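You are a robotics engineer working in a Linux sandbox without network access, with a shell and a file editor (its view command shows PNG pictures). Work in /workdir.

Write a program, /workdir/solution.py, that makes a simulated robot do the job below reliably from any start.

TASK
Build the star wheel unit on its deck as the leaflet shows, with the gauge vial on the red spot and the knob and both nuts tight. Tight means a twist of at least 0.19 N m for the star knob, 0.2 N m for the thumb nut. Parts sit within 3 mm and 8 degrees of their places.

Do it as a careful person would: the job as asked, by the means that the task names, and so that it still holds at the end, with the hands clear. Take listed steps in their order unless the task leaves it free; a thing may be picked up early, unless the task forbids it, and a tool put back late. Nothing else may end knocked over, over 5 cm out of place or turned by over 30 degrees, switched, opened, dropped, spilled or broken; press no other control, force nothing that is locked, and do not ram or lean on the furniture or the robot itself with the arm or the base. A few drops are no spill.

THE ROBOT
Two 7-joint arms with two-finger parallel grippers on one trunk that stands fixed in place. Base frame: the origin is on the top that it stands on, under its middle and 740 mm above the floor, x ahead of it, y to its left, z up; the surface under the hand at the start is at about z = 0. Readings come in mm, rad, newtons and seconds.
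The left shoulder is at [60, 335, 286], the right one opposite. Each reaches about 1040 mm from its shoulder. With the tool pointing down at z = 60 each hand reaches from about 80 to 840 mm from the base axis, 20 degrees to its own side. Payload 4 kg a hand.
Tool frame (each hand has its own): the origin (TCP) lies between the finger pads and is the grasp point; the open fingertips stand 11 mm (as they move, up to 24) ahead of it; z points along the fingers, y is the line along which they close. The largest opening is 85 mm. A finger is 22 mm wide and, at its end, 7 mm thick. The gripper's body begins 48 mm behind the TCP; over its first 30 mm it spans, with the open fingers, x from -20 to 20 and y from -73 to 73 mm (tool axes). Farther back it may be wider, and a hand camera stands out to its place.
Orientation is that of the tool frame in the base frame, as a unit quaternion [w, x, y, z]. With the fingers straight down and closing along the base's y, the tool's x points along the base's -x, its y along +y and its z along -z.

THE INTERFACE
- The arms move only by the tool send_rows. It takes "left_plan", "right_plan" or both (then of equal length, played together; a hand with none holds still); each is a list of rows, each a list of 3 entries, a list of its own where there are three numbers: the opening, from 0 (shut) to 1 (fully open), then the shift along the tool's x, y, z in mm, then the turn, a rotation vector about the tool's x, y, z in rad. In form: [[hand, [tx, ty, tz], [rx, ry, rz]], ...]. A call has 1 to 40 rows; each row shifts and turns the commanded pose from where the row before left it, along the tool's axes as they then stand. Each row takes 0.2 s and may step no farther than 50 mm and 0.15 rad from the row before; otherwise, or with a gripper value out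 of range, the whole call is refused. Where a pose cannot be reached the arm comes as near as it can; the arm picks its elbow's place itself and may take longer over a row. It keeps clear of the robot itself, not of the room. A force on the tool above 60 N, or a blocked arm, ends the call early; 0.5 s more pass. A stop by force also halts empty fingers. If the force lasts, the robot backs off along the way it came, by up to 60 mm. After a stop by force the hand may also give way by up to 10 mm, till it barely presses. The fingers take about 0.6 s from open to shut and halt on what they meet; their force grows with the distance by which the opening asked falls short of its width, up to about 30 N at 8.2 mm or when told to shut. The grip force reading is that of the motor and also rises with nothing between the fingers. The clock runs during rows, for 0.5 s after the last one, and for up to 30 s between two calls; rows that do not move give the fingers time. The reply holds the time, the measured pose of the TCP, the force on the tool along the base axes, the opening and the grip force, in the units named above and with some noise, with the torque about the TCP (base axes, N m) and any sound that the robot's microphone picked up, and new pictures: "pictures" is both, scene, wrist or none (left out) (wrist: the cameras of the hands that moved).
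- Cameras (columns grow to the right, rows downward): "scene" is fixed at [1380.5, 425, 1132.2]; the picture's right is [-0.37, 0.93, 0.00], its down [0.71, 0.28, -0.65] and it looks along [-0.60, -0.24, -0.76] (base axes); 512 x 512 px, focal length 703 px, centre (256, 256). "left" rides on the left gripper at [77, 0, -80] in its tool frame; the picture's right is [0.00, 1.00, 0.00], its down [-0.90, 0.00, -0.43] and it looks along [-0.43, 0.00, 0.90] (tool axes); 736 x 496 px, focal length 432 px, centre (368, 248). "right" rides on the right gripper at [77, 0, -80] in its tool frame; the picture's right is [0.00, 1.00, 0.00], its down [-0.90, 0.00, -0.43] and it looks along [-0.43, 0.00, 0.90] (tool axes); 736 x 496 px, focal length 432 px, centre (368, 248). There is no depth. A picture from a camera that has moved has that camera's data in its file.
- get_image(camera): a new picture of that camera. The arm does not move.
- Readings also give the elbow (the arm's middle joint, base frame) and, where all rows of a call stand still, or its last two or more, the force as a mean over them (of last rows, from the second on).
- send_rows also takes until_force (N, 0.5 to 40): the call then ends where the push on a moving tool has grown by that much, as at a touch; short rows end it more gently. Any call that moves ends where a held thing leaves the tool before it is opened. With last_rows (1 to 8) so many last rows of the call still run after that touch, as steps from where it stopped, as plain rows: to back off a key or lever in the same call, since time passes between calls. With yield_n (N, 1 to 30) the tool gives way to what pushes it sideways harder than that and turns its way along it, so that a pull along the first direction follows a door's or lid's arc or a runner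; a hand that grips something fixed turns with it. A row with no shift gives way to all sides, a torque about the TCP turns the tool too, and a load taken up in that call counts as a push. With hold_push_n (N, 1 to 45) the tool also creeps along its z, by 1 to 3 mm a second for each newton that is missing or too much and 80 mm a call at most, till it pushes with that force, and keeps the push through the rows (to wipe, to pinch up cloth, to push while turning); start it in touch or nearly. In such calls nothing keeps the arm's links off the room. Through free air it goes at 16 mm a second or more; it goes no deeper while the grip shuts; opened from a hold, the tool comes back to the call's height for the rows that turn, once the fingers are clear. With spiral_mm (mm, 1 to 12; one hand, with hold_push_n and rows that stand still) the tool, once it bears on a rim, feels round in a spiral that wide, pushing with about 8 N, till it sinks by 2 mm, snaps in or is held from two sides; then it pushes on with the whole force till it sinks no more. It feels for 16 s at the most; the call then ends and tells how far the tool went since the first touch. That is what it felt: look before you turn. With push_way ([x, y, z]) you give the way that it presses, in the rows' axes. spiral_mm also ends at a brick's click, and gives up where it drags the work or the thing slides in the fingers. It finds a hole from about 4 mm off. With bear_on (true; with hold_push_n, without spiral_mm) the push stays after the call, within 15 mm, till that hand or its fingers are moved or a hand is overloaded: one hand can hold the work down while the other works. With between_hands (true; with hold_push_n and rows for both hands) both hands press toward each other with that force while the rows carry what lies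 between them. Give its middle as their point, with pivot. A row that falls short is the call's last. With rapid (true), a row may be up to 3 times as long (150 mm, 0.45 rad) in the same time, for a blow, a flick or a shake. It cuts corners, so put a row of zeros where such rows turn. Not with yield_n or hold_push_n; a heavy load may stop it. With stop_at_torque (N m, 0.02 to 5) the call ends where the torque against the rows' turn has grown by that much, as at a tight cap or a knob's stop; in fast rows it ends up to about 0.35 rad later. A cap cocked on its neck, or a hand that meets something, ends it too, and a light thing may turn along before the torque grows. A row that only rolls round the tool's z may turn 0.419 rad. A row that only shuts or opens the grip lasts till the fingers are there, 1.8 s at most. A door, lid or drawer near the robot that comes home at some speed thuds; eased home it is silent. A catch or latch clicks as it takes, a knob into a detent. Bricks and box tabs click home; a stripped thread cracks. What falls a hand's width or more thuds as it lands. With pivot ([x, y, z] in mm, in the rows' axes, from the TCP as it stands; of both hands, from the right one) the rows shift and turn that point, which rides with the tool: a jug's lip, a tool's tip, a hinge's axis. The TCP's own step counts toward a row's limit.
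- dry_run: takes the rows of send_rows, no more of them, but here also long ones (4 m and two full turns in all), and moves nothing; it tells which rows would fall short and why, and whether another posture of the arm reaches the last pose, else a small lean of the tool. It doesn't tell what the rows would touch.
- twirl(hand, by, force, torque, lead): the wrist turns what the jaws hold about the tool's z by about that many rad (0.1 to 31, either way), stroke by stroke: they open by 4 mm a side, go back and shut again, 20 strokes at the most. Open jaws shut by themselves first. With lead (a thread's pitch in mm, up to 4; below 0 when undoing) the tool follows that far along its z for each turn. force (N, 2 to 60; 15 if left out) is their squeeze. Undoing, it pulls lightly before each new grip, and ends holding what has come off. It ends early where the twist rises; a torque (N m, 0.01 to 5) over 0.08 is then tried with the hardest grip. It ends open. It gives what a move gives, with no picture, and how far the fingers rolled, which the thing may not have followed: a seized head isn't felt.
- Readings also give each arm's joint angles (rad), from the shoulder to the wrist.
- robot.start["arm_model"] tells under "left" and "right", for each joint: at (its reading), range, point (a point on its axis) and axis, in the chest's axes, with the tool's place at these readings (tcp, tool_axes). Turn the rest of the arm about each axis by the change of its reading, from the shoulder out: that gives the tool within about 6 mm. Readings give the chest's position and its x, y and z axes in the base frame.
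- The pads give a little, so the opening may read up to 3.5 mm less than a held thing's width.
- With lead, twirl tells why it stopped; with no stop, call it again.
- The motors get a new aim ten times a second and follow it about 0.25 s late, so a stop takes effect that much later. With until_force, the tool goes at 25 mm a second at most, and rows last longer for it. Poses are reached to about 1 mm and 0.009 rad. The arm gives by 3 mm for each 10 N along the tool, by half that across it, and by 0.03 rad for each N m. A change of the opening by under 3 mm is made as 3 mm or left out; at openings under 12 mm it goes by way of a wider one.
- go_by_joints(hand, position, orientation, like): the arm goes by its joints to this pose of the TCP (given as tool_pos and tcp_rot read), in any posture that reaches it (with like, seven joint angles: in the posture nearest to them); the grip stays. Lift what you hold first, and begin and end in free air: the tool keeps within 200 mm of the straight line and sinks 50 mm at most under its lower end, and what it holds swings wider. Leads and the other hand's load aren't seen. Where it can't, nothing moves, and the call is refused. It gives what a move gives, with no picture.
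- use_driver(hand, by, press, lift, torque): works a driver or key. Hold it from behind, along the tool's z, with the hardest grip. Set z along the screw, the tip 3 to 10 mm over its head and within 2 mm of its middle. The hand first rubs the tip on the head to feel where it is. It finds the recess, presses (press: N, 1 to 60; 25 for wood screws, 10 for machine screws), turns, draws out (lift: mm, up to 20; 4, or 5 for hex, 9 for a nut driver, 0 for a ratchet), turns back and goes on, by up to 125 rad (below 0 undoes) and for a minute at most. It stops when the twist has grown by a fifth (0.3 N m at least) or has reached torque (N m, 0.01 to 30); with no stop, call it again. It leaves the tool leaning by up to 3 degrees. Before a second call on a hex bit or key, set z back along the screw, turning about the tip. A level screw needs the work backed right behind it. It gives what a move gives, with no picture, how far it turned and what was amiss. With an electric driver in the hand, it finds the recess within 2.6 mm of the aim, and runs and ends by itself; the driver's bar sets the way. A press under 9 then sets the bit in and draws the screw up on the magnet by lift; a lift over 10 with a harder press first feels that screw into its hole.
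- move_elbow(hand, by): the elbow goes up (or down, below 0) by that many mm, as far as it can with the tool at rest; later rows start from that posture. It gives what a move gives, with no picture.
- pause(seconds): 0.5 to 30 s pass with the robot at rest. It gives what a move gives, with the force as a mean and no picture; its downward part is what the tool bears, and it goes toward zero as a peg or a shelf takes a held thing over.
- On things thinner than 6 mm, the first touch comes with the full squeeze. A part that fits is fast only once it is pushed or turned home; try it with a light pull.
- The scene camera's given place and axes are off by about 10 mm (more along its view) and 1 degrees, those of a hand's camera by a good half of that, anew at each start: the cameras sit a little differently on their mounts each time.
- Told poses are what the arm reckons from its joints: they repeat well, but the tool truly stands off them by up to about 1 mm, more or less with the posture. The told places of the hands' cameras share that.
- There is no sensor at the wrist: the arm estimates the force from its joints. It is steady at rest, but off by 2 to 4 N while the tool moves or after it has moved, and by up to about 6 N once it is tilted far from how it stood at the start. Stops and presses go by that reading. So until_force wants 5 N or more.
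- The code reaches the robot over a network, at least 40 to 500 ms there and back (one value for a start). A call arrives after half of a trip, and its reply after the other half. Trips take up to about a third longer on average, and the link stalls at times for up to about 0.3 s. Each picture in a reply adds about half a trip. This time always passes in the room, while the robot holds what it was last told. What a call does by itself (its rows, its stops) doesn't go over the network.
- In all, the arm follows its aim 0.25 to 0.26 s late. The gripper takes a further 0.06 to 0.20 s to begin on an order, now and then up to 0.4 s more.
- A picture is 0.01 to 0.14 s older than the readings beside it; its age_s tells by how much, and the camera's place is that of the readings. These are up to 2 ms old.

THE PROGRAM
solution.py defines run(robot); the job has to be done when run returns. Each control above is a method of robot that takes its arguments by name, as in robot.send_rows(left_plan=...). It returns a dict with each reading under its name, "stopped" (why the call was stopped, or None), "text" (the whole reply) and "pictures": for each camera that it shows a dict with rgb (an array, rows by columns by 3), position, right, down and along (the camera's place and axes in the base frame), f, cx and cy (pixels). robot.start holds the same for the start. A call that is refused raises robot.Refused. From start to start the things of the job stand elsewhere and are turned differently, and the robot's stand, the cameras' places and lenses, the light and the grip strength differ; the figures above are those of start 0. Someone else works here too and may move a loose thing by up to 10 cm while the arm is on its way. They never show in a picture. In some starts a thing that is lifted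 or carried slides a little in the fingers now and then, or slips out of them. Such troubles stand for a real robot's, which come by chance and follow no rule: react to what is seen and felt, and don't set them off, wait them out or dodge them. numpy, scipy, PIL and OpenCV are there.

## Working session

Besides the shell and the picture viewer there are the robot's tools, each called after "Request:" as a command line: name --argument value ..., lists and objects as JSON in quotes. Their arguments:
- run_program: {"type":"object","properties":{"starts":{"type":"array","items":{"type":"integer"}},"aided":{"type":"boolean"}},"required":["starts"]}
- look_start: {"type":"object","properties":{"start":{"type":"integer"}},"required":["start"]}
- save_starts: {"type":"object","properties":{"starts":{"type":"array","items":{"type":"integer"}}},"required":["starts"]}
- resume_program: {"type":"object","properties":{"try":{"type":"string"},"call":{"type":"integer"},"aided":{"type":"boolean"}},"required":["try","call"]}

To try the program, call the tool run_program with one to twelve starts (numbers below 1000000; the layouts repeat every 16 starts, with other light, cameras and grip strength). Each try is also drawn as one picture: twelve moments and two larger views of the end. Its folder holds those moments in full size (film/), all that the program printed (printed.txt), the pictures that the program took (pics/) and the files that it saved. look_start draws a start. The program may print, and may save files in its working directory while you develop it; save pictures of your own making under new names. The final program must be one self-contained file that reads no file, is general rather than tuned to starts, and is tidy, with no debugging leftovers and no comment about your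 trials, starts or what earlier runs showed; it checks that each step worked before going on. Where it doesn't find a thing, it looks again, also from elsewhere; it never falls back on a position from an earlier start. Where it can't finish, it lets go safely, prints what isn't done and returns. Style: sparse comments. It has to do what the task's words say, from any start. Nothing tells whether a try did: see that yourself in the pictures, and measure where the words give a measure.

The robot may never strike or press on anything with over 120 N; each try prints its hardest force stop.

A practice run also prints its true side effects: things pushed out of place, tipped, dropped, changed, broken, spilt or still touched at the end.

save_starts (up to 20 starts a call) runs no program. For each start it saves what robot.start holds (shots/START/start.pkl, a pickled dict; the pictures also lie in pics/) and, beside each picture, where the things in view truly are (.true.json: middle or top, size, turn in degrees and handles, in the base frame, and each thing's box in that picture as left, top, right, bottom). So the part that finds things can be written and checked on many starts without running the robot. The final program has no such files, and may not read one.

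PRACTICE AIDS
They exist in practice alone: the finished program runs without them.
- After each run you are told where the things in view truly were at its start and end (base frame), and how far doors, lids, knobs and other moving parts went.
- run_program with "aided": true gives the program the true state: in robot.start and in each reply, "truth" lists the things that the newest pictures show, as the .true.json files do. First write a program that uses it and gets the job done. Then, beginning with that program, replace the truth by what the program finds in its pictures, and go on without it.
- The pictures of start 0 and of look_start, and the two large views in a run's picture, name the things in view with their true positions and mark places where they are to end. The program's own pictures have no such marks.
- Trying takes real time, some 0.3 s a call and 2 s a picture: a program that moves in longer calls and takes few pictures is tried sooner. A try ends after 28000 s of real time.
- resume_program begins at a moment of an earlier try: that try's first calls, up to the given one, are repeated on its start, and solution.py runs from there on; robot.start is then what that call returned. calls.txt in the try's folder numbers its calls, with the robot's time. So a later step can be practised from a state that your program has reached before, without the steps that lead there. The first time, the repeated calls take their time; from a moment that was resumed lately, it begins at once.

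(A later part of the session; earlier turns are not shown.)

```bash
cd /workdir; cat src/a_base.py src/b_view.py
```

```text
"""Builds the star wheel unit on its deck, in the order of the leaflet.

Lengths are in mm and angles in rad. Poses are 4 x 4 matrices in the base frame.
"""
from dataclasses import dataclass
from itertools import permutations

import cv2
import numpy as np
from scipy.optimize import least_squares
from scipy.spatial.transform import Rotation

PI = np.pi
UP = np.array([0.0, 0.0, 1.0])


class Trouble(Exception):
    """A step that could not be done."""


# ---------------------------------------------------------------- geometry

def wrap(angle, period=2 * PI):
    return (angle + period / 2) % period - period / 2


def rot_z(angle):
    c, s = np.cos(angle), np.sin(angle)
    return np.array([[c, -s, 0], [s, c, 0], [0, 0, 1.0]])


def rot_y(angle):
    c, s = np.cos(angle), np.sin(angle)
    return np.array([[c, 0, s], [0, 1.0, 0], [-s, 0, c]])


def frame(position=(0, 0, 0), rotation=np.eye(3)):
    pose = np.eye(4)
    pose[:3, :3], pose[:3, 3] = rotation, position
    return pose


def flat(x=0.0, y=0.0, z=0.0, yaw=0.0):
    return frame((x, y, z), rot_z(yaw))


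def twist(six):
    return frame(six[:3], Rotation.from_rotvec(six[3:]).as_matrix())


def inverse(pose):
    return frame(-pose[:3, 3] @ pose[:3, :3], pose[:3, :3].T)


def apply(pose, points):
    return np.asarray(points, float) @ pose[:3, :3].T + pose[:3, 3]


def shifted(pose, by):
    return frame(pose[:3, 3] + by, pose[:3, :3])


def yaw_of(pose):
    return np.arctan2(pose[1, 0] - pose[0, 1], pose[0, 0] + pose[1, 1])


def lean_of(pose):
    return np.arccos(np.clip(pose[2, 2], -1, 1))


def apart(a, b):
    return np.hypot(*(a[:2, 3] - b[:2, 3]))


def aim(heading, tilt):
    """Tool axes with the camera toward heading and the fingers leaning that way by tilt."""
    return rot_z(heading) @ rot_y(-tilt) @ np.diag([1.0, -1.0, -1.0])


def heading_and_tilt(pose):
    heading = np.arctan2(pose[0, 1], -pose[1, 1])
    return heading, np.arctan2(pose[:3, 2] @ rot_z(heading)[:, 0], -pose[2, 2])


def polar(radius, angle):
    return np.stack([radius * np.cos(angle), radius * np.sin(angle)], -1)


# ---------------------------------------------------------------- the parts

def arc(radius, start=0.0, end=2 * PI, count=48, centre=(0, 0), sign=1):
    """A piece of outline, as rows of x, y and the outward normal."""
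    angles = start + (np.arange(count) + 0.5) / count * (end - start)
    return np.c_[polar(radius, angles) + centre, polar(sign, angles)]


def segment(a, b, count):
    a, b = np.array(a, float), np.array(b, float)
    normal = (b - a)[::-1] * (1, -1) / np.linalg.norm(b - a)
    return np.c_[a + np.linspace(0.08, 0.92, count)[:, None] * (b - a), np.tile(normal, (count, 1))]


def rectangle(x0, x1, y0, y1, count):
    corners = [(x0, y0), (x1, y0), (x1, y1), (x0, y1)]
    return np.vstack([segment(corners[i - 1], corners[i], count) for i in range(4)])


def star_outline():
    pieces = []
    for a in np.arange(8) * PI / 4:
        pieces += [arc(66, a + 0.27, a + PI / 4 - 0.27, 5),
                   arc(15.65, a + PI - 1.45, a + PI + 1.45, 11, polar(64, a), -1)]
    return np.vstack(pieces)


def guide_outline():
    return np.vstack([arc(120, -0.93, 0.93, 44), arc(79.7, -0.92, 0.92, 32, sign=-1),
                      segment(polar(120, 0.979), polar(80, 0.979), 8),
                      segment(polar(80, -0.979), polar(120, -0.979), 8)])


def knob_outline():
    angles = np.arange(70) * 2 * PI / 70
    points = polar(20.7 + 1.9 * np.cos(7 * angles), angles)
    normals = (np.roll(points, -1, 0) - np.roll(points, 1, 0))[:, ::-1] * (1, -1)
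    return np.c_[points, normals / np.linalg.norm(normals, axis=1, keepdims=True)]


# The deck's frame lies on its top at the shaft, with x toward the red spot.
DECK_TOP = 12.0
SPOT = np.array([64.0, 0.0])
STUDS = polar(104.0, np.radians([44.0, -44.0]))
SHAFT_TOP, STUD_TOP = 88.0, 46.0
DECK_BOX = (-84.4, 134.1, -124.2, 124.2)
DECK_EDGES = rectangle(*DECK_BOX, 30)
SPOT_EDGES = arc(15.25, count=60, centre=SPOT)
LABEL_EDGES = rectangle(-82.1, -65.85, 25.0, 95.05, 10)

# The leaflet's frame lies at the middle of its foot, with x toward the deck.
LEAFLET_HALF, LEAFLET_RUN, LEAFLET_TOP, LEAFLET_DEPTH = 212.0, 154.0, 265.0, 195.0


@dataclass(eq=False)
class Kind:
    name: str
    height: float
    layers: list        # (top outline, bottom, top, how much wider below), the most telling one first
    holes: list         # outlines in the top face
    solids: list        # upright cylinders (x, y, radius, bottom, top)
    face: np.ndarray    # points on the top of the first layer
    width: float        # between the fingers
    grip_z: float       # height of the fingertips
    grip_x: float = 0
    hue: str = "grey"
    period: float = 0   # turn that repeats the outline; 0 for a round part
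    pitch: float = 0    # of its thread
    sure: float = 0.7   # score from which a sighting is believed


def circle(radius):
    return arc(radius, count=16)[:, :2]


def ring_kind(name, radius, bore, height, grip_z, **more):
    return Kind(name, height, [(arc(radius - 0.2), 0.7, height, 0.1)], [arc(bore + 0.05, count=24, sign=-1)],
                [(0, 0, radius, 0, height)], circle((radius + bore + 1) / 2), 2 * radius, grip_z, **more)


def wheel_kind(name, hue):
    teeth = [(*polar(55, a), 12.5, 0, 10) for a in (np.arange(8) + 0.5) * PI / 4]
    return Kind(name, 22, [(star_outline(), 0, 10, 0), (arc(21.85), 10, 22, 0.1)],
                [rectangle(-8.3, 8.3, -8.3, 8.3, 6) * (1, 1, -1, -1)],
                [(0, 0, 49, 0, 10), (0, 0, 22, 10, 22), *teeth], circle(41), 44, 12, hue=hue, period=PI / 4)


COLLAR = ring_kind("bronze collar", 21, 10.75, 10, 1.8, hue="yellow")
SPACER = ring_kind("black spacer", 19, 10.75, 14, 2.5, sure=0.6)
DISC = ring_kind("clamp disc", 21, 5.25, 10, 1.8)
SLEEVE = ring_kind("steel sleeve", 10, 5.25, 22, 6, sure=0.8)
WHITE = wheel_kind("white star wheel", "grey")
BLUE = wheel_kind("blue star wheel", "blue")
GUIDE = Kind("curved guide", 12, [(guide_outline(), 0, 12, 0)],
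             [arc(5.1, count=16, centre=stud, sign=-1) for stud in STUDS],
             [(*polar(100, a), 21, 0, 12) for a in np.linspace(-0.85, 0.85, 13)],
             arc(100, -0.65, 0.65, 16)[:, :2], 40.5, 2, grip_x=99.6, hue="green", period=2 * PI)
NUT = Kind("thumb nut", 26, [(arc(11.35), 14.5, 26, 1.1), (arc(8, count=24), 0.3, 14, 0)], [],
           [(0, 0, 12.5, 14, 26), (0, 0, 8, 0, 14)], circle(6), 24.5, 13, pitch=1.25)
KNOB = Kind("star knob", 28, [(knob_outline(), 15, 28, 0.7), (arc(10, count=24), 0.3, 14, 0)], [],
            [(0, 0, 23, 14, 28), (0, 0, 11, 0, 14)], circle(11), 45, 13, period=2 * PI / 7, pitch=1.5, sure=0.64)
VIAL = Kind("red gauge vial", 77, [(arc(9.5, count=32), 65, 77, 0.4), (arc(15), 0.3, 57, 0)], [],
            [(0, 0, 15, 0, 60), (0, 0, 10, 60, 77)], circle(5), 20, 65, hue="red")
STOCK = {BLUE: 1, WHITE: 1, GUIDE: 1, VIAL: 1, COLLAR: 1, KNOB: 1, DISC: 1, SPACER: 1, SLEEVE: 2, NUT: 2}


@dataclass(eq=False)
class Part:
    kind: Kind
    pose: np.ndarray
    score: float = 0
    fitted: bool = False
    lost: bool = False

    @property
    def grip_point(self):
        return apply(self.pose, (self.kind.grip_x, 0, 0))

    def lose(self, near, how):
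        """Marks the part to be looked for round that place, and gives the trouble to raise."""
        self.pose = flat(*near[:2]) @ flat(-self.kind.grip_x)
        self.fitted, self.lost = False, True
        return Trouble("the %s %s" % (self.kind.name, how))

    def cylinders(self):
        solids = np.array(self.kind.solids, float)
        base = apply(self.pose, np.c_[solids[:, :2], np.zeros(len(solids))])
        return np.c_[base[:, :2], solids[:, 2], solids[:, 3:] + base[:, 2:]]


# ---------------------------------------------------------------- the hand's shape

def tip_ahead(opening):
    """How far the fingertips stand ahead of the TCP."""
    return np.sqrt(57.15 ** 2 - (opening / 2 - 5) ** 2) - 32.5


def hand_spheres(opening):
    """Rows of x, y, z and radius in the tool's frame; the first 24 are the pads."""
    tip, half = tip_ahead(opening), opening / 2
    pad = [(x, half + 3.5, tip - back, 3.5) for x in (-7.5, 0, 7.5) for back in (3.5, 13, 24, 35)]
    finger = [(0, half + 6.5, tip - back, 6.5) for back in (18, 27, 36)]
    finger += [(x, half + out, tip - 51, 9) for x in (-7, 7) for out in (3, 14, 26)]
    for k in (0.33, 0.66, 1):
        z = tip - 53 + k * (-29 - tip)
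        finger += [(0, half + 26 + k * (36 - half), z, 10)]
        finger += [(x, half + 3 + k * (10 - half), z, 7) for x in (-12, 12)]
    body = [(x, y, -60, 10) for x in (-8, 8) for y in (-12, 0, 12)]
    body += [(0, -22, -84, 22), (0, 22, -84, 22), (0, 0, -128, 42), (0, 0, -170, 42), (0, 0, -215, 45),
             (0, 0, -260, 48), (0, 0, -310, 55), (82, 0, -103, 24), (50, 0, -120, 12), (62, -24, -160, 27),
             (62, 24, -160, 27), (-44, 0, -98, 19), (-44, 0, -115, 19)]
    mirror = (1, -1, 1, 1)
    return np.vstack([pad, np.multiply(pad, mirror), finger, np.multiply(finger, mirror), body])


# ---------------------------------------------------------------- pictures

def camera_pose(picture):
    u, _, v = np.linalg.svd(np.array([picture["right"], picture["down"], picture["along"]]).T)
    return frame(picture["position"], u @ v)


def sample(image, pixels):
    shape = pixels.shape[:-1]
    grid = pixels.reshape(shape[0], -1, 2).astype(np.float32)
    values = cv2.remap(image, grid, None, cv2.INTER_LINEAR, borderMode=cv2.BORDER_REPLICATE)
    return values.reshape(shape + image.shape[2:])


class View:
    def __init__(self, picture, fix=np.eye(4), mount=None, opening=85.0):
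        self.image = cv2.GaussianBlur(np.asarray(picture["rgb"], np.float32), (0, 0), 0.6)
        self.f = picture["f"]
        self.centre = np.array([picture["cx"], picture["cy"]]) - 0.5
        self.told = camera_pose(picture)
        self.pose = self.told @ fix
        self.tool = None if mount is None else self.told @ inverse(mount)
        self.opening = opening
        self.open = np.ones(self.image.shape[:2], np.uint8)
        self.unmask()
        self.grey = np.maximum(np.median(self.image[::4, ::4][self.open[::4, ::4] > 0], 0), 5)

    @property
    def eye(self):
        return self.pose[:3, 3]

    def unmask(self):
        """Marks all as open to view but the border and the fingers."""
        self.open[:] = 0
        self.fields = {}
        self.open[3:-3, 3:-3] = 1
        if self.tool is not None:
            tip, half = tip_ahead(self.opening), self.opening / 2
            for side in (-1, 1):
                for wide, inner, outer, front, back in ((11, 0, 7, 2, 44), (8, 5, 13, 10, 49), (17, -10, 36, 40, 64)):
                    box = [(x, side * (half + y), tip - z) for x in (-wide, wide)
                           for y in (inner, outer) for z in (front, back)]
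                    self.hide(apply(self.tool, box), 4)

    def hide(self, points, border=0):
        ahead = (points - self.eye) @ self.pose[:3, 2]
        points = points + np.clip(25 - ahead, 0, None)[:, None] * self.pose[:3, 2]
        hull = cv2.convexHull(self.project(points).round().astype(np.int32))
        cv2.fillConvexPoly(self.open, hull, 0)
        self.fields = {}
        if border:
            cv2.polylines(self.open, [hull], True, 0, 2 * border)

    def project(self, points, pose=None):
        pose = self.pose if pose is None else pose
        local = (points - pose[:3, 3]) @ pose[:3, :3]
        return local[..., :2] / np.maximum(local[..., 2:], 1) * self.f + self.centre

    def on_plane(self, pixels, z):
        rays = np.c_[(np.atleast_2d(pixels) - self.centre) / self.f, np.ones(np.size(pixels) // 2)]
        rays = rays @ self.pose[:3, :3].T
        return self.eye + rays * (z - self.eye[2]) / np.minimum(rays[:, 2:], -1e-3)

    def shows(self, pixels):
        rows, columns = self.open.shape
        return self.open[np.clip(pixels[..., 1], 0, rows - 1).round().astype(int),
                         np.clip(pixels[..., 0], 0, columns - 1).round().astype(int)] > 0

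    def shrink_for(self, point, size):
        """How many times to shrink the picture for pixels of about that size at point."""
        return max(1, round(size * self.f / np.linalg.norm(point - self.eye)))

    def directions(self, shrink):
        if shrink not in self.fields:
            image, valid = (cv2.resize(layer, None, fx=1 / shrink, fy=1 / shrink, interpolation=cv2.INTER_AREA)
                            for layer in (self.image, self.open))
            self.fields[shrink] = direction_field(image, valid)
        return self.fields[shrink]

    def plan(self, pose, half, step):
        """The picture as laid onto the x-y plane of pose, and where it is valid."""
        count = int(half / step)
        to_camera = inverse(self.pose) @ pose @ flat(-count * step, -count * step)
        lens = np.array([[self.f, 0, self.centre[0]], [0, self.f, self.centre[1]], [0, 0, 1]])
        warp = lens @ (to_camera[:3, [0, 1, 3]] * (step, step, 1))
        size, flags = (2 * count + 1,) * 2, cv2.WARP_INVERSE_MAP
        image = self.image
        shrink = step * self.f / max(np.linalg.norm(pose[:3, 3] - self.eye), 50)
        if shrink > 1.4:
            image = cv2.GaussianBlur(image, (0, 0), 0.4 * shrink)
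        image = cv2.warpPerspective(image, warp, size, flags=flags | cv2.INTER_LINEAR, borderMode=cv2.BORDER_REPLICATE)
        valid = cv2.warpPerspective(self.open, warp, size, flags=flags | cv2.INTER_NEAREST)
        index = np.arange(size[0])
        valid[warp[2, 0] * index + warp[2, 1] * index[:, None] + warp[2, 2] < 20] = 0
        return image, valid


def direction_field(image, valid):
    """The edges' directions as doubled angles, of length near 1 at any clear edge."""
    image = cv2.GaussianBlur(np.sqrt(image + 10), (0, 0), 0.6)
    gx, gy = cv2.Sobel(image, -1, 1, 0), cv2.Sobel(image, -1, 0, 1)
    total = np.ones((1, 3), np.float32)
    xx, yy, xy = (cv2.transform(a * b, total) for a, b in ((gx, gx), (gy, gy), (gx, gy)))
    grain = np.median((xx + yy)[valid > 0]) if valid.any() else 1.0
    scale = valid / (xx + yy + np.clip(4 * grain, 0.4, 3.0))
    return ((xx - yy) * scale).astype(np.float32), (2 * xy * scale).astype(np.float32)


def match_outline(directions, outline, step, yaws):
    """For each place in a plan, the best agreement with the outline and the yaw that gives it."""
    best = np.full(directions[0].shape, -1, np.float32)
    best_yaw = np.zeros_like(best)
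    half = int(np.hypot(*outline[:, :2].T).max() / step) + 2
    for yaw in yaws:
        turn = rot_z(yaw)[:2, :2]
        cells = (outline[:, :2] @ turn.T / step).round().astype(int) + half
        angles = 2 * (np.arctan2(outline[:, 3], outline[:, 2]) + yaw)
        score = 0
        for part, weights in zip(directions, (np.cos(angles), np.sin(angles))):
            kernel = np.zeros((2 * half + 1,) * 2, np.float32)
            np.add.at(kernel, (cells[:, 1], cells[:, 0]), weights / len(outline))
            score = score + cv2.filter2D(part, -1, kernel, borderType=cv2.BORDER_CONSTANT)
        best_yaw[score > best] = yaw
        best = np.maximum(best, score)
    return best, best_yaw


def best_matches(view, plane, half, step, outline, yaws, count=1, least=0.0, spacing=8):
    """Poses in the plane where the picture shows the outline, the best first, with their scores."""
    margin = np.hypot(*outline[:, :2].T).max()
    image, valid = view.plan(plane, half + margin, step)
    if not valid.any():
        return []
    left, top, columns, rows = cv2.boundingRect(valid)
    shown = np.s_[top:top + rows, left:left + columns]
    score, yaw = np.zeros((2, *valid.shape), np.float32)
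    score[shown], yaw[shown] = match_outline(direction_field(image[shown], valid[shown]), outline, step, yaws)
    middle, inner = len(score) // 2, int(half / step)
    window = (slice(middle - inner, middle + inner + 1),) * 2
    score, yaw = score[window].copy(), yaw[window]
    found = []
    while len(found) < count and score.max() > least:
        row, column = np.unravel_index(score.argmax(), score.shape)
        place = flat((column - inner) * step, (row - inner) * step, 0, float(yaw[row, column]))
        found.append((plane @ place, float(score.max())))
        cv2.circle(score, (int(column), int(row)), int(spacing / step), -1, -1)
    return found


def level_edges(outline, z):
    """Rows of a point and the edge's direction there."""
    zero = np.zeros(len(outline))
    return np.c_[outline[:, :2], zero + z, -outline[:, 3], outline[:, 2], zero]


def find_edges(view, pose, edges, reach):
    """Where the picture has an edge across each model edge: pixels, normals and weights."""
    points = apply(pose, edges[:, :3])
    pixels = view.project(points)
    along = view.project(points + edges[:, 3:] @ pose[:3, :3].T * 0.1) - pixels
    along /= np.linalg.norm(along, axis=1, keepdims=True) + 1e-9
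    across = along[:, ::-1] * (1, -1)
    steps = np.arange(-reach - 1.5, reach + 1.51, 0.25)
    line = pixels[:, None] + steps[:, None] * across[:, None]
    profile = np.sqrt(sum(sample(view.image, line + k * along[:, None]) for k in (-1, 0, 1)) / 3 + 10)
    slope = np.linalg.norm(profile[:, 6:] - profile[:, :-6], axis=2)
    steps = steps[3:-3]
    peaks = (slope >= np.roll(slope, 1, 1)) & (slope >= np.roll(slope, -1, 1)) & (np.abs(steps) <= reach)
    rated = slope * peaks * (1 - 0.5 * (steps / reach) ** 2)
    index = rated.argmax(1)
    strength = (slope * peaks)[np.arange(len(edges)), index]
    near = np.clip(slope - 0.7 * strength[:, None], 0, None) * (np.abs(steps - steps[index, None]) < 0.8)
    found = pixels + across * ((near * steps).sum(1) / (near.sum(1) + 1e-9))[:, None]
    seen = view.shows(pixels) & view.shows(found)
    return found, across, seen * np.clip((strength - 0.15) / 0.5, 0, 1), seen


def blobs(mask, least_area):
    count, labels, stats, centres = cv2.connectedComponentsWithStats(mask.astype(np.uint8))
    return [(centres[i], stats[i, cv2.CC_STAT_AREA]) for i in range(1, count) if stats[i, cv2.CC_STAT_AREA] >= least_area]


def redness(colours):
    return (colours[..., 0] - colours[..., 1:].max(-1)) / (colours.max(-1) + 0.2)


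# ---------------------------------------------------------------- deck, leaflet and cameras

def find_deck(view, near=None):
    """The deck's pose from its red spot and its outline, with a score."""
    best = None, 0.0
    outline = DECK_EDGES - (*SPOT, 0, 0)
    for pixel, area in blobs((redness(view.image / view.grey) > 0.18) & (view.open > 0), 40):
        spot = view.on_plane(pixel, DECK_TOP)[0]
        size = area * (np.linalg.norm(spot - view.eye) / view.f) ** 2
        if not 250 < size < 1200 or near is not None and np.linalg.norm(spot - apply(near, (*SPOT, 0))) > 50:
            continue
        yaws = np.arange(0, 2 * PI, 0.02) if near is None else yaw_of(near) + np.arange(-0.06, 0.061, 0.01)
        for pose, score in best_matches(view, flat(*spot), 6, 3.0, outline, yaws):
            if score > best[1]:
                best = flat(*spot, yaw_of(pose)) @ flat(*-SPOT), score
    return best


def find_leaflet(views, deck):
    """The leaflet's pose from the outline of its bright, leaning face, with a score."""
    across, up = np.linspace(-0.95, 0.95, 24) * LEAFLET_HALF, np.linspace(0.03, 0.97, 14)
    slope = np.array([-LEAFLET_RUN, 0, LEAFLET_TOP])
    rim = np.vstack([np.c_[0 * across, across, 0 * across]] +
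                    [up[:, None] * slope + (0, side * LEAFLET_HALF, 0) for side in (-1, 1)])
    inward = np.vstack([np.tile(slope / np.linalg.norm(slope), (24, 1))] +
                       [np.tile((0, -side, 0), (14, 1)) for side in (-1, 1)])
    best = None, 0.0
    for view in views:
        light = cv2.GaussianBlur(np.log(view.image.mean(2) + 10), (0, 0), 1.0)
        places = np.mgrid[-380:-90:4, -300:301:6, 0:1].reshape(3, -1).T
        for yaw in np.arange(-0.15, 0.151, 0.025):
            inner, outer = (view.project(apply(deck, places[:, None] + (rim + k * inward) @ rot_z(yaw).T - DECK_TOP * UP))
                            for k in (5, -5))
            step = np.clip(sample(light, inner) - sample(light, outer), -0.2, 0.35) * view.shows(outer) * view.shows(inner)
            score = step.mean(1) / 0.35
            if score.max() > best[1]:
                best = deck @ flat(*places[score.argmax(), :2], -DECK_TOP, yaw), score.max()
    return best


def calibrate(views, sightings):
    """The camera's true seat on its hand and the deck's pose, from views of the deck."""
    edges = np.vstack([level_edges(DECK_EDGES, -0.95), level_edges(SPOT_EDGES, 0), level_edges(LABEL_EDGES, 0)])
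    corners = np.array([(*SPOT, 0), (0, 60, 0), (0, -60, 0)])
    first = sightings[0][1]

    def unpack(x):
        return twist(x[:6] * (1, 1, 1, 0.005, 0.005, 0.005)), first @ flat(*x[6:9], x[9] * 0.005)

    def solve(errors, x):
        def total(x):
            priors = np.r_[x[:6] / 15, (unpack(x)[1][2, 3] - DECK_TOP) / 1.5]
            return np.r_[errors(*unpack(x)), priors]
        return least_squares(total, x, loss="soft_l1", f_scale=0.4).x

    marks = [(view, view.project(apply(pose, corners))) for view, pose in sightings]
    x = solve(lambda fix, deck: np.concatenate([
        ((view.project(apply(deck, corners), view.told @ fix) - pixels) * ((1,), (0.3,), (0.3,))).ravel()
        for view, pixels in marks]), np.zeros(10))
    for reach in (7, 4, 2.5, 2):
        fix, deck = unpack(x)
        found = []
        for view in views:
            view.pose = view.told @ fix
            view.unmask()
            found.append((view, *find_edges(view, deck, edges, reach)))

        def errors(fix, deck):
            points = apply(deck, edges[:, :3])
            return np.concatenate([((view.project(points, view.told @ fix) - pixels) * across).sum(1) * weight
                                   for view, pixels, across, weight, _ in found])
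        x = solve(errors, x)
    clear = np.concatenate([item[3] for item in found]) > 0.5
    agreeing = np.abs(errors(*unpack(x))[clear]) < 0.8
    return *unpack(x), agreeing.sum() / max(sum(item[4].sum() for item in found), 300)
```

```bash
cd /workdir; cat src/c_parts.py
```

```text
# ---------------------------------------------------------------- finding the parts

ON_BENCH = (4, 4, 0.05, 0.0005, 0.0005, 0.08)
ON_SEAT = (0.5, 0.5, 2.5, 0.01, 0.01, 0.03)


def hidden_by(cylinders, points, eye):
    """Whether the upright cylinders stand between each point and the eye."""
    rays = eye - points
    rays /= np.linalg.norm(rays, axis=1, keepdims=True)
    x, y, z = (points[:, None] + rays[:, None] * np.arange(2.0, 110, 3)[:, None]).T[..., None]
    cx, cy, radius, bottom, top = np.array(cylinders, float).T
    return (((x - cx) ** 2 + (y - cy) ** 2 < radius ** 2) & (z > bottom) & (z < top)).any((0, 2))


def hole_edges(kind):
    return np.vstack([level_edges(hole, kind.height - 0.6) for hole in kind.holes] or [np.zeros((0, 6))])


def visible_edges(kind, pose, eye):
    """The edges of a part that can be seen from eye, in the part's frame."""
    eye = apply(inverse(pose), eye)
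    rows = [hole_edges(kind)]
    for outline, bottom, top, flare in kind.layers:
        facing = ((eye[:2] - outline[:, :2]) * outline[:, 2:]).sum(1) > 0
        wide = np.c_[outline[:, :2] + flare * outline[:, 2:], outline[:, 2:]]
        rows += [level_edges(outline[facing | (eye[2] > top)], top),
                 level_edges(wide[facing | (eye[2] < bottom)][::2], bottom)]
        radii = np.hypot(*wide[:, :2].T)
        if np.ptp(radii) < 0.01 and np.hypot(*eye[:2]) > 2 * radii[0]:
            for side in (-1, 1):
                angle = np.arctan2(eye[1], eye[0]) + side * np.arccos(radii[0] / np.hypot(*eye[:2]))
                rows.append([(*polar(radii[0], angle), z, 0, 0, 1) for z in np.arange(bottom + 2, top - 1, 2.5)])
    edges = np.vstack(rows)
    return edges[~hidden_by(np.array(kind.solids) + (0, 0, -2, 0.8, -0.8), edges[:, :3], eye)]


def edge_agreement(view, poses, edges, shrink=1):
    """For each of many poses, how well the edges follow those of the picture, shrunk so many times."""
    cosine, sine = view.directions(shrink)
    pixels, ahead = (view.project(points @ poses[:, :3, :3].transpose(0, 2, 1) + poses[:, None, :3, 3])
                     for points in (edges[:, :3], edges[:, :3] + 0.1 * edges[:, 3:]))
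    angles = 2 * np.arctan2(*(ahead - pixels).T[::-1]).T
    pixels = (pixels + 0.5) / shrink - 0.5
    return -(sample(cosine, pixels) * np.cos(angles) + sample(sine, pixels) * np.sin(angles)).mean(1)


def fit_part(views, kind, pose, spread=ON_BENCH, axes=None, reaches=(2.5, 1.5, 1.0), blockers=(), edges=None):
    """Draws the part's edges onto those in the pictures; gives the pose and the share of edges that agree.

    The pose may change by about spread (three shifts, three turns) along the frame axes.
    """
    axes = pose if axes is None else axes
    local, x = inverse(axes) @ pose, np.zeros(6)

    def moved(x):
        return axes @ twist(x * spread) @ local

    def misses(x):
        now = moved(x)
        return np.concatenate([((view.project(apply(now, points)) - pixels) * across).sum(1) / blur
                               for view, points, pixels, across, blur in found])

    for reach in reaches:
        found, weights, count, now = [], [], 0, moved(x)
        for view in views:
            shown = visible_edges(kind, now, view.eye) if edges is None else edges
            if len(blockers) and len(shown):
                shown = shown[~hidden_by(blockers, apply(now, shown[:, :3]), view.eye)]
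            if len(shown):
                scale = view.f / np.linalg.norm(apply(now, (kind.grip_x, 0, kind.height)) - view.eye)
                pixels, across, weight, seen = find_edges(view, now, shown, max(2, reach * scale))
                found.append((view, shown[:, :3], pixels, across, max(1, 0.4 * scale)))
                weights.append(weight)
                count += seen.sum()
        if count < 15:
            return pose, 0.0
        weights = np.concatenate(weights)
        x = least_squares(lambda x: np.r_[misses(x) * weights, 0.6 * x], x, loss="cauchy", f_scale=0.5, max_nfev=12).x
    return moved(x), weights[np.abs(misses(x)) < 0.75].sum() / count


def hue_at(view, kind, pose):
    pixels = view.project(apply(pose, np.c_[kind.face, np.full(len(kind.face), kind.layers[0][2])]))
    pixels = pixels[view.shows(pixels)]
    if len(pixels) < 3:
        return None
    colour = np.median(sample(view.image, pixels[None])[0], 0) / view.grey
    red, green, blue = colour / (colour.max() + 0.15)
    tints = {"red": red - max(green, blue) - 0.1, "green": green - max(red, blue), "blue": blue - max(red, green),
             "yellow": min(red, green) - blue, "grey": 0.11}
    return max(tints, key=tints.get)


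def turn_to_holes(views, kind, pose):
    """Settles the turn that the outline of a wheel or of the guide leaves open, by its holes."""
    if kind not in (WHITE, BLUE, GUIDE):
        return pose
    turns = np.linspace(-0.15, 0.15, 61) if kind is GUIDE else (0, PI / 4)
    poses = np.array([pose @ flat(yaw=turn) for turn in turns])
    return poses[np.argmax(sum(edge_agreement(view, poses, hole_edges(kind), view.shrink_for(pose[:3, 3], 0.7))
                               for view in views))]


def sightings(view, kind, centre, half, count=6):
    """Where within half of centre one picture seems to show an upright part of this kind, with scores."""
    if kind is VIAL:
        found = []
        shifts = np.mgrid[-16:16.1:1.0, -16:16.1:1.0, 0:1].reshape(3, -1).T
        for pixel, _ in blobs((redness(view.image / view.grey) > 0.25) & (view.open > 0), 150):
            guess = flat(*view.on_plane(pixel, centre[2] + 45)[0, :2], centre[2])
            if np.abs(guess[:2, 3] - centre[:2]).max() < half + 16:
                poses = np.array([shifted(guess, shift) for shift in shifts])
                scores = edge_agreement(view, poses, visible_edges(kind, guess, view.eye), view.shrink_for(guess[:3, 3], 0.7))
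                found.append((poses[scores.argmax()], scores.max()))
        return found
    outline, _, top, _ = kind.layers[0]
    size = np.hypot(*outline[:, :2].T).max()
    step = 1.0 if size < 30 else 2.0 if size < 100 else 3.0
    if top == kind.height:
        outline = np.vstack([outline, *kind.holes])
    yaws = np.linspace(0, kind.period, 1 + int(kind.period * min(size, 85) / step / 1.4), endpoint=False)
    found = best_matches(view, flat(*centre[:2], centre[2] + top), half, step, outline - (kind.grip_x, 0, 0, 0), yaws, count, 0.2)
    found = [(pose @ flat(-kind.grip_x, 0, -top), score) for pose, score in found]
    return [(pose, score) for pose, score in found if hue_at(view, kind, pose) == kind.hue]


def in_sight(view, kind, pose):
    """The share of the part's top outline that lies open to view."""
    outline, _, top, _ = kind.layers[0]
    return view.shows(view.project(apply(pose, level_edges(outline, top)[:, :3]))).mean()


def rated(views, kind, pose):
    """The part fitted to the pictures, with a score from its outline and its holes that is near 1 at best."""
    pose, _ = fit_part(views, kind, pose, reaches=(2.5,))
    pose, share = fit_part(views, kind, turn_to_holes(views, kind, pose))
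    outline, _, top, _ = kind.layers[0]
    agreements = []
    for edges in (level_edges(outline, top), hole_edges(kind)):
        seen = [(view, edges[view.shows(view.project(apply(pose, edges[:, :3])))]) for view in views if len(edges)]
        seen = [edge_agreement(view, pose[None], shown, view.shrink_for(pose[:3, 3], 0.7))[0]
                for view, shown in seen if len(shown) > 7]
        agreements += [np.mean(seen)] if seen else []
    return Part(kind, pose, (2 * min(agreements, default=0) + share) / 3)


def find_parts(views, kind, centre, half, exposed=0.7, guesses=()):
    """Upright parts of one kind that the pictures agree on, the surest first."""
    seen = sorted((item for view in views for item in sightings(view, kind, centre, half)), key=lambda item: -item[1])
    parts = []
    for pose in [*guesses, *(pose for pose, score in seen[:12] if score > 0.6 * seen[0][1])]:
        point = apply(pose, (kind.grip_x, 0, 0))
        good = [view for view in views if in_sight(view, kind, pose) > exposed]
        if good and not any(np.linalg.norm(point - part.grip_point) < (6 if part.score > 0.6 else 1.5) for part in parts):
            parts.append(rated(good, kind, pose))
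    distinct = []
    for part in sorted(parts, key=lambda part: -part.score):
        if all(np.linalg.norm(part.grip_point - other.grip_point) > kind.width - 2 for other in distinct):
            distinct.append(part)
    return distinct


def hide_cylinders(view, cylinders):
    for x, y, radius, bottom, top in cylinders:
        rim = arc(radius + 2.5, count=12, centre=(x, y))
        view.hide(np.vstack([level_edges(rim, z)[:, :3] for z in (bottom, top)]))


class Hold:
    """A part between the fingers, followed by the edges that it showed when it was gripped."""

    def __init__(self, view, part):
        self.part, self.kind = part, part.kind
        aside = apply(inverse(view.tool), part.grip_point)[1]
        pose, _ = fit_part([view], self.kind, shifted(part.pose, -aside * view.tool[:3, 1] * (1, 1, 0)))
        edges = visible_edges(self.kind, pose, view.eye)
        pixels, _, weight, _ = find_edges(view, pose, edges, 2.5)
        points = apply(pose, edges[:, :3])
        depth = (points - view.eye) @ view.pose[:3, 2:3]
        points += ((pixels - view.project(points)) * depth / view.f) @ view.pose[:3, :2].T
        self.edges = np.c_[apply(inverse(pose), points), edges[:, 3:]][weight > 0.6]
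        self.pose = self.first = inverse(view.tool) @ pose
        pads = apply(pose, (self.kind.grip_x, 0, (self.kind.grip_z + self.kind.height) / 2))
        self.pads = inverse(pose) @ frame(pads, rot_z(heading_and_tilt(view.tool)[0]))

    def update(self, view, blockers=()):
        """Finds how the part lies in the fingers now, and gives the share of its edges that agree."""
        def fitted(pose, spread, reaches):
            spread = (spread, 0.3, spread, 0.005, 0.015 * spread, 0.015 * spread * (self.kind.period > 0))
            return fit_part([view], self.kind, pose, spread, pose @ self.pads, reaches, blockers, self.edges)

        before = view.tool @ self.pose
        pose, share = fitted(before, 0.25, (0.6, 0.6))
        if share < 0.85 and len(self.edges) > 15:
            axes = before @ self.pads
            slides = np.mgrid[-9:9.1:1.0, -13:4.1:1.0, -0.42:0.43:0.03].reshape(3, -1).T
            poses = np.tile(np.eye(4), (len(slides), 1, 1))
            poses[:, [0, 2], 3] = slides[:, :2]
            poses[:, :3, :3] = Rotation.from_rotvec(slides[:, 2:] * (0, 1, 0)).as_matrix()
            poses = axes @ poses @ inverse(self.pads)
            scores = edge_agreement(view, poses, self.edges[::1 + len(self.edges) // 120], 3)
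            scores -= 0.002 * np.linalg.norm(slides * (1, 1, 30), axis=1)
            for start in (before, poses[scores.argmax()]):
                other, other_share = fitted(start, 2.0, (1.5, 1.0, 0.6))
                if other_share > share + 0.08:
                    pose, share = other, other_share
        if share > 0.6:
            self.pose = inverse(view.tool) @ pose
        return share
```

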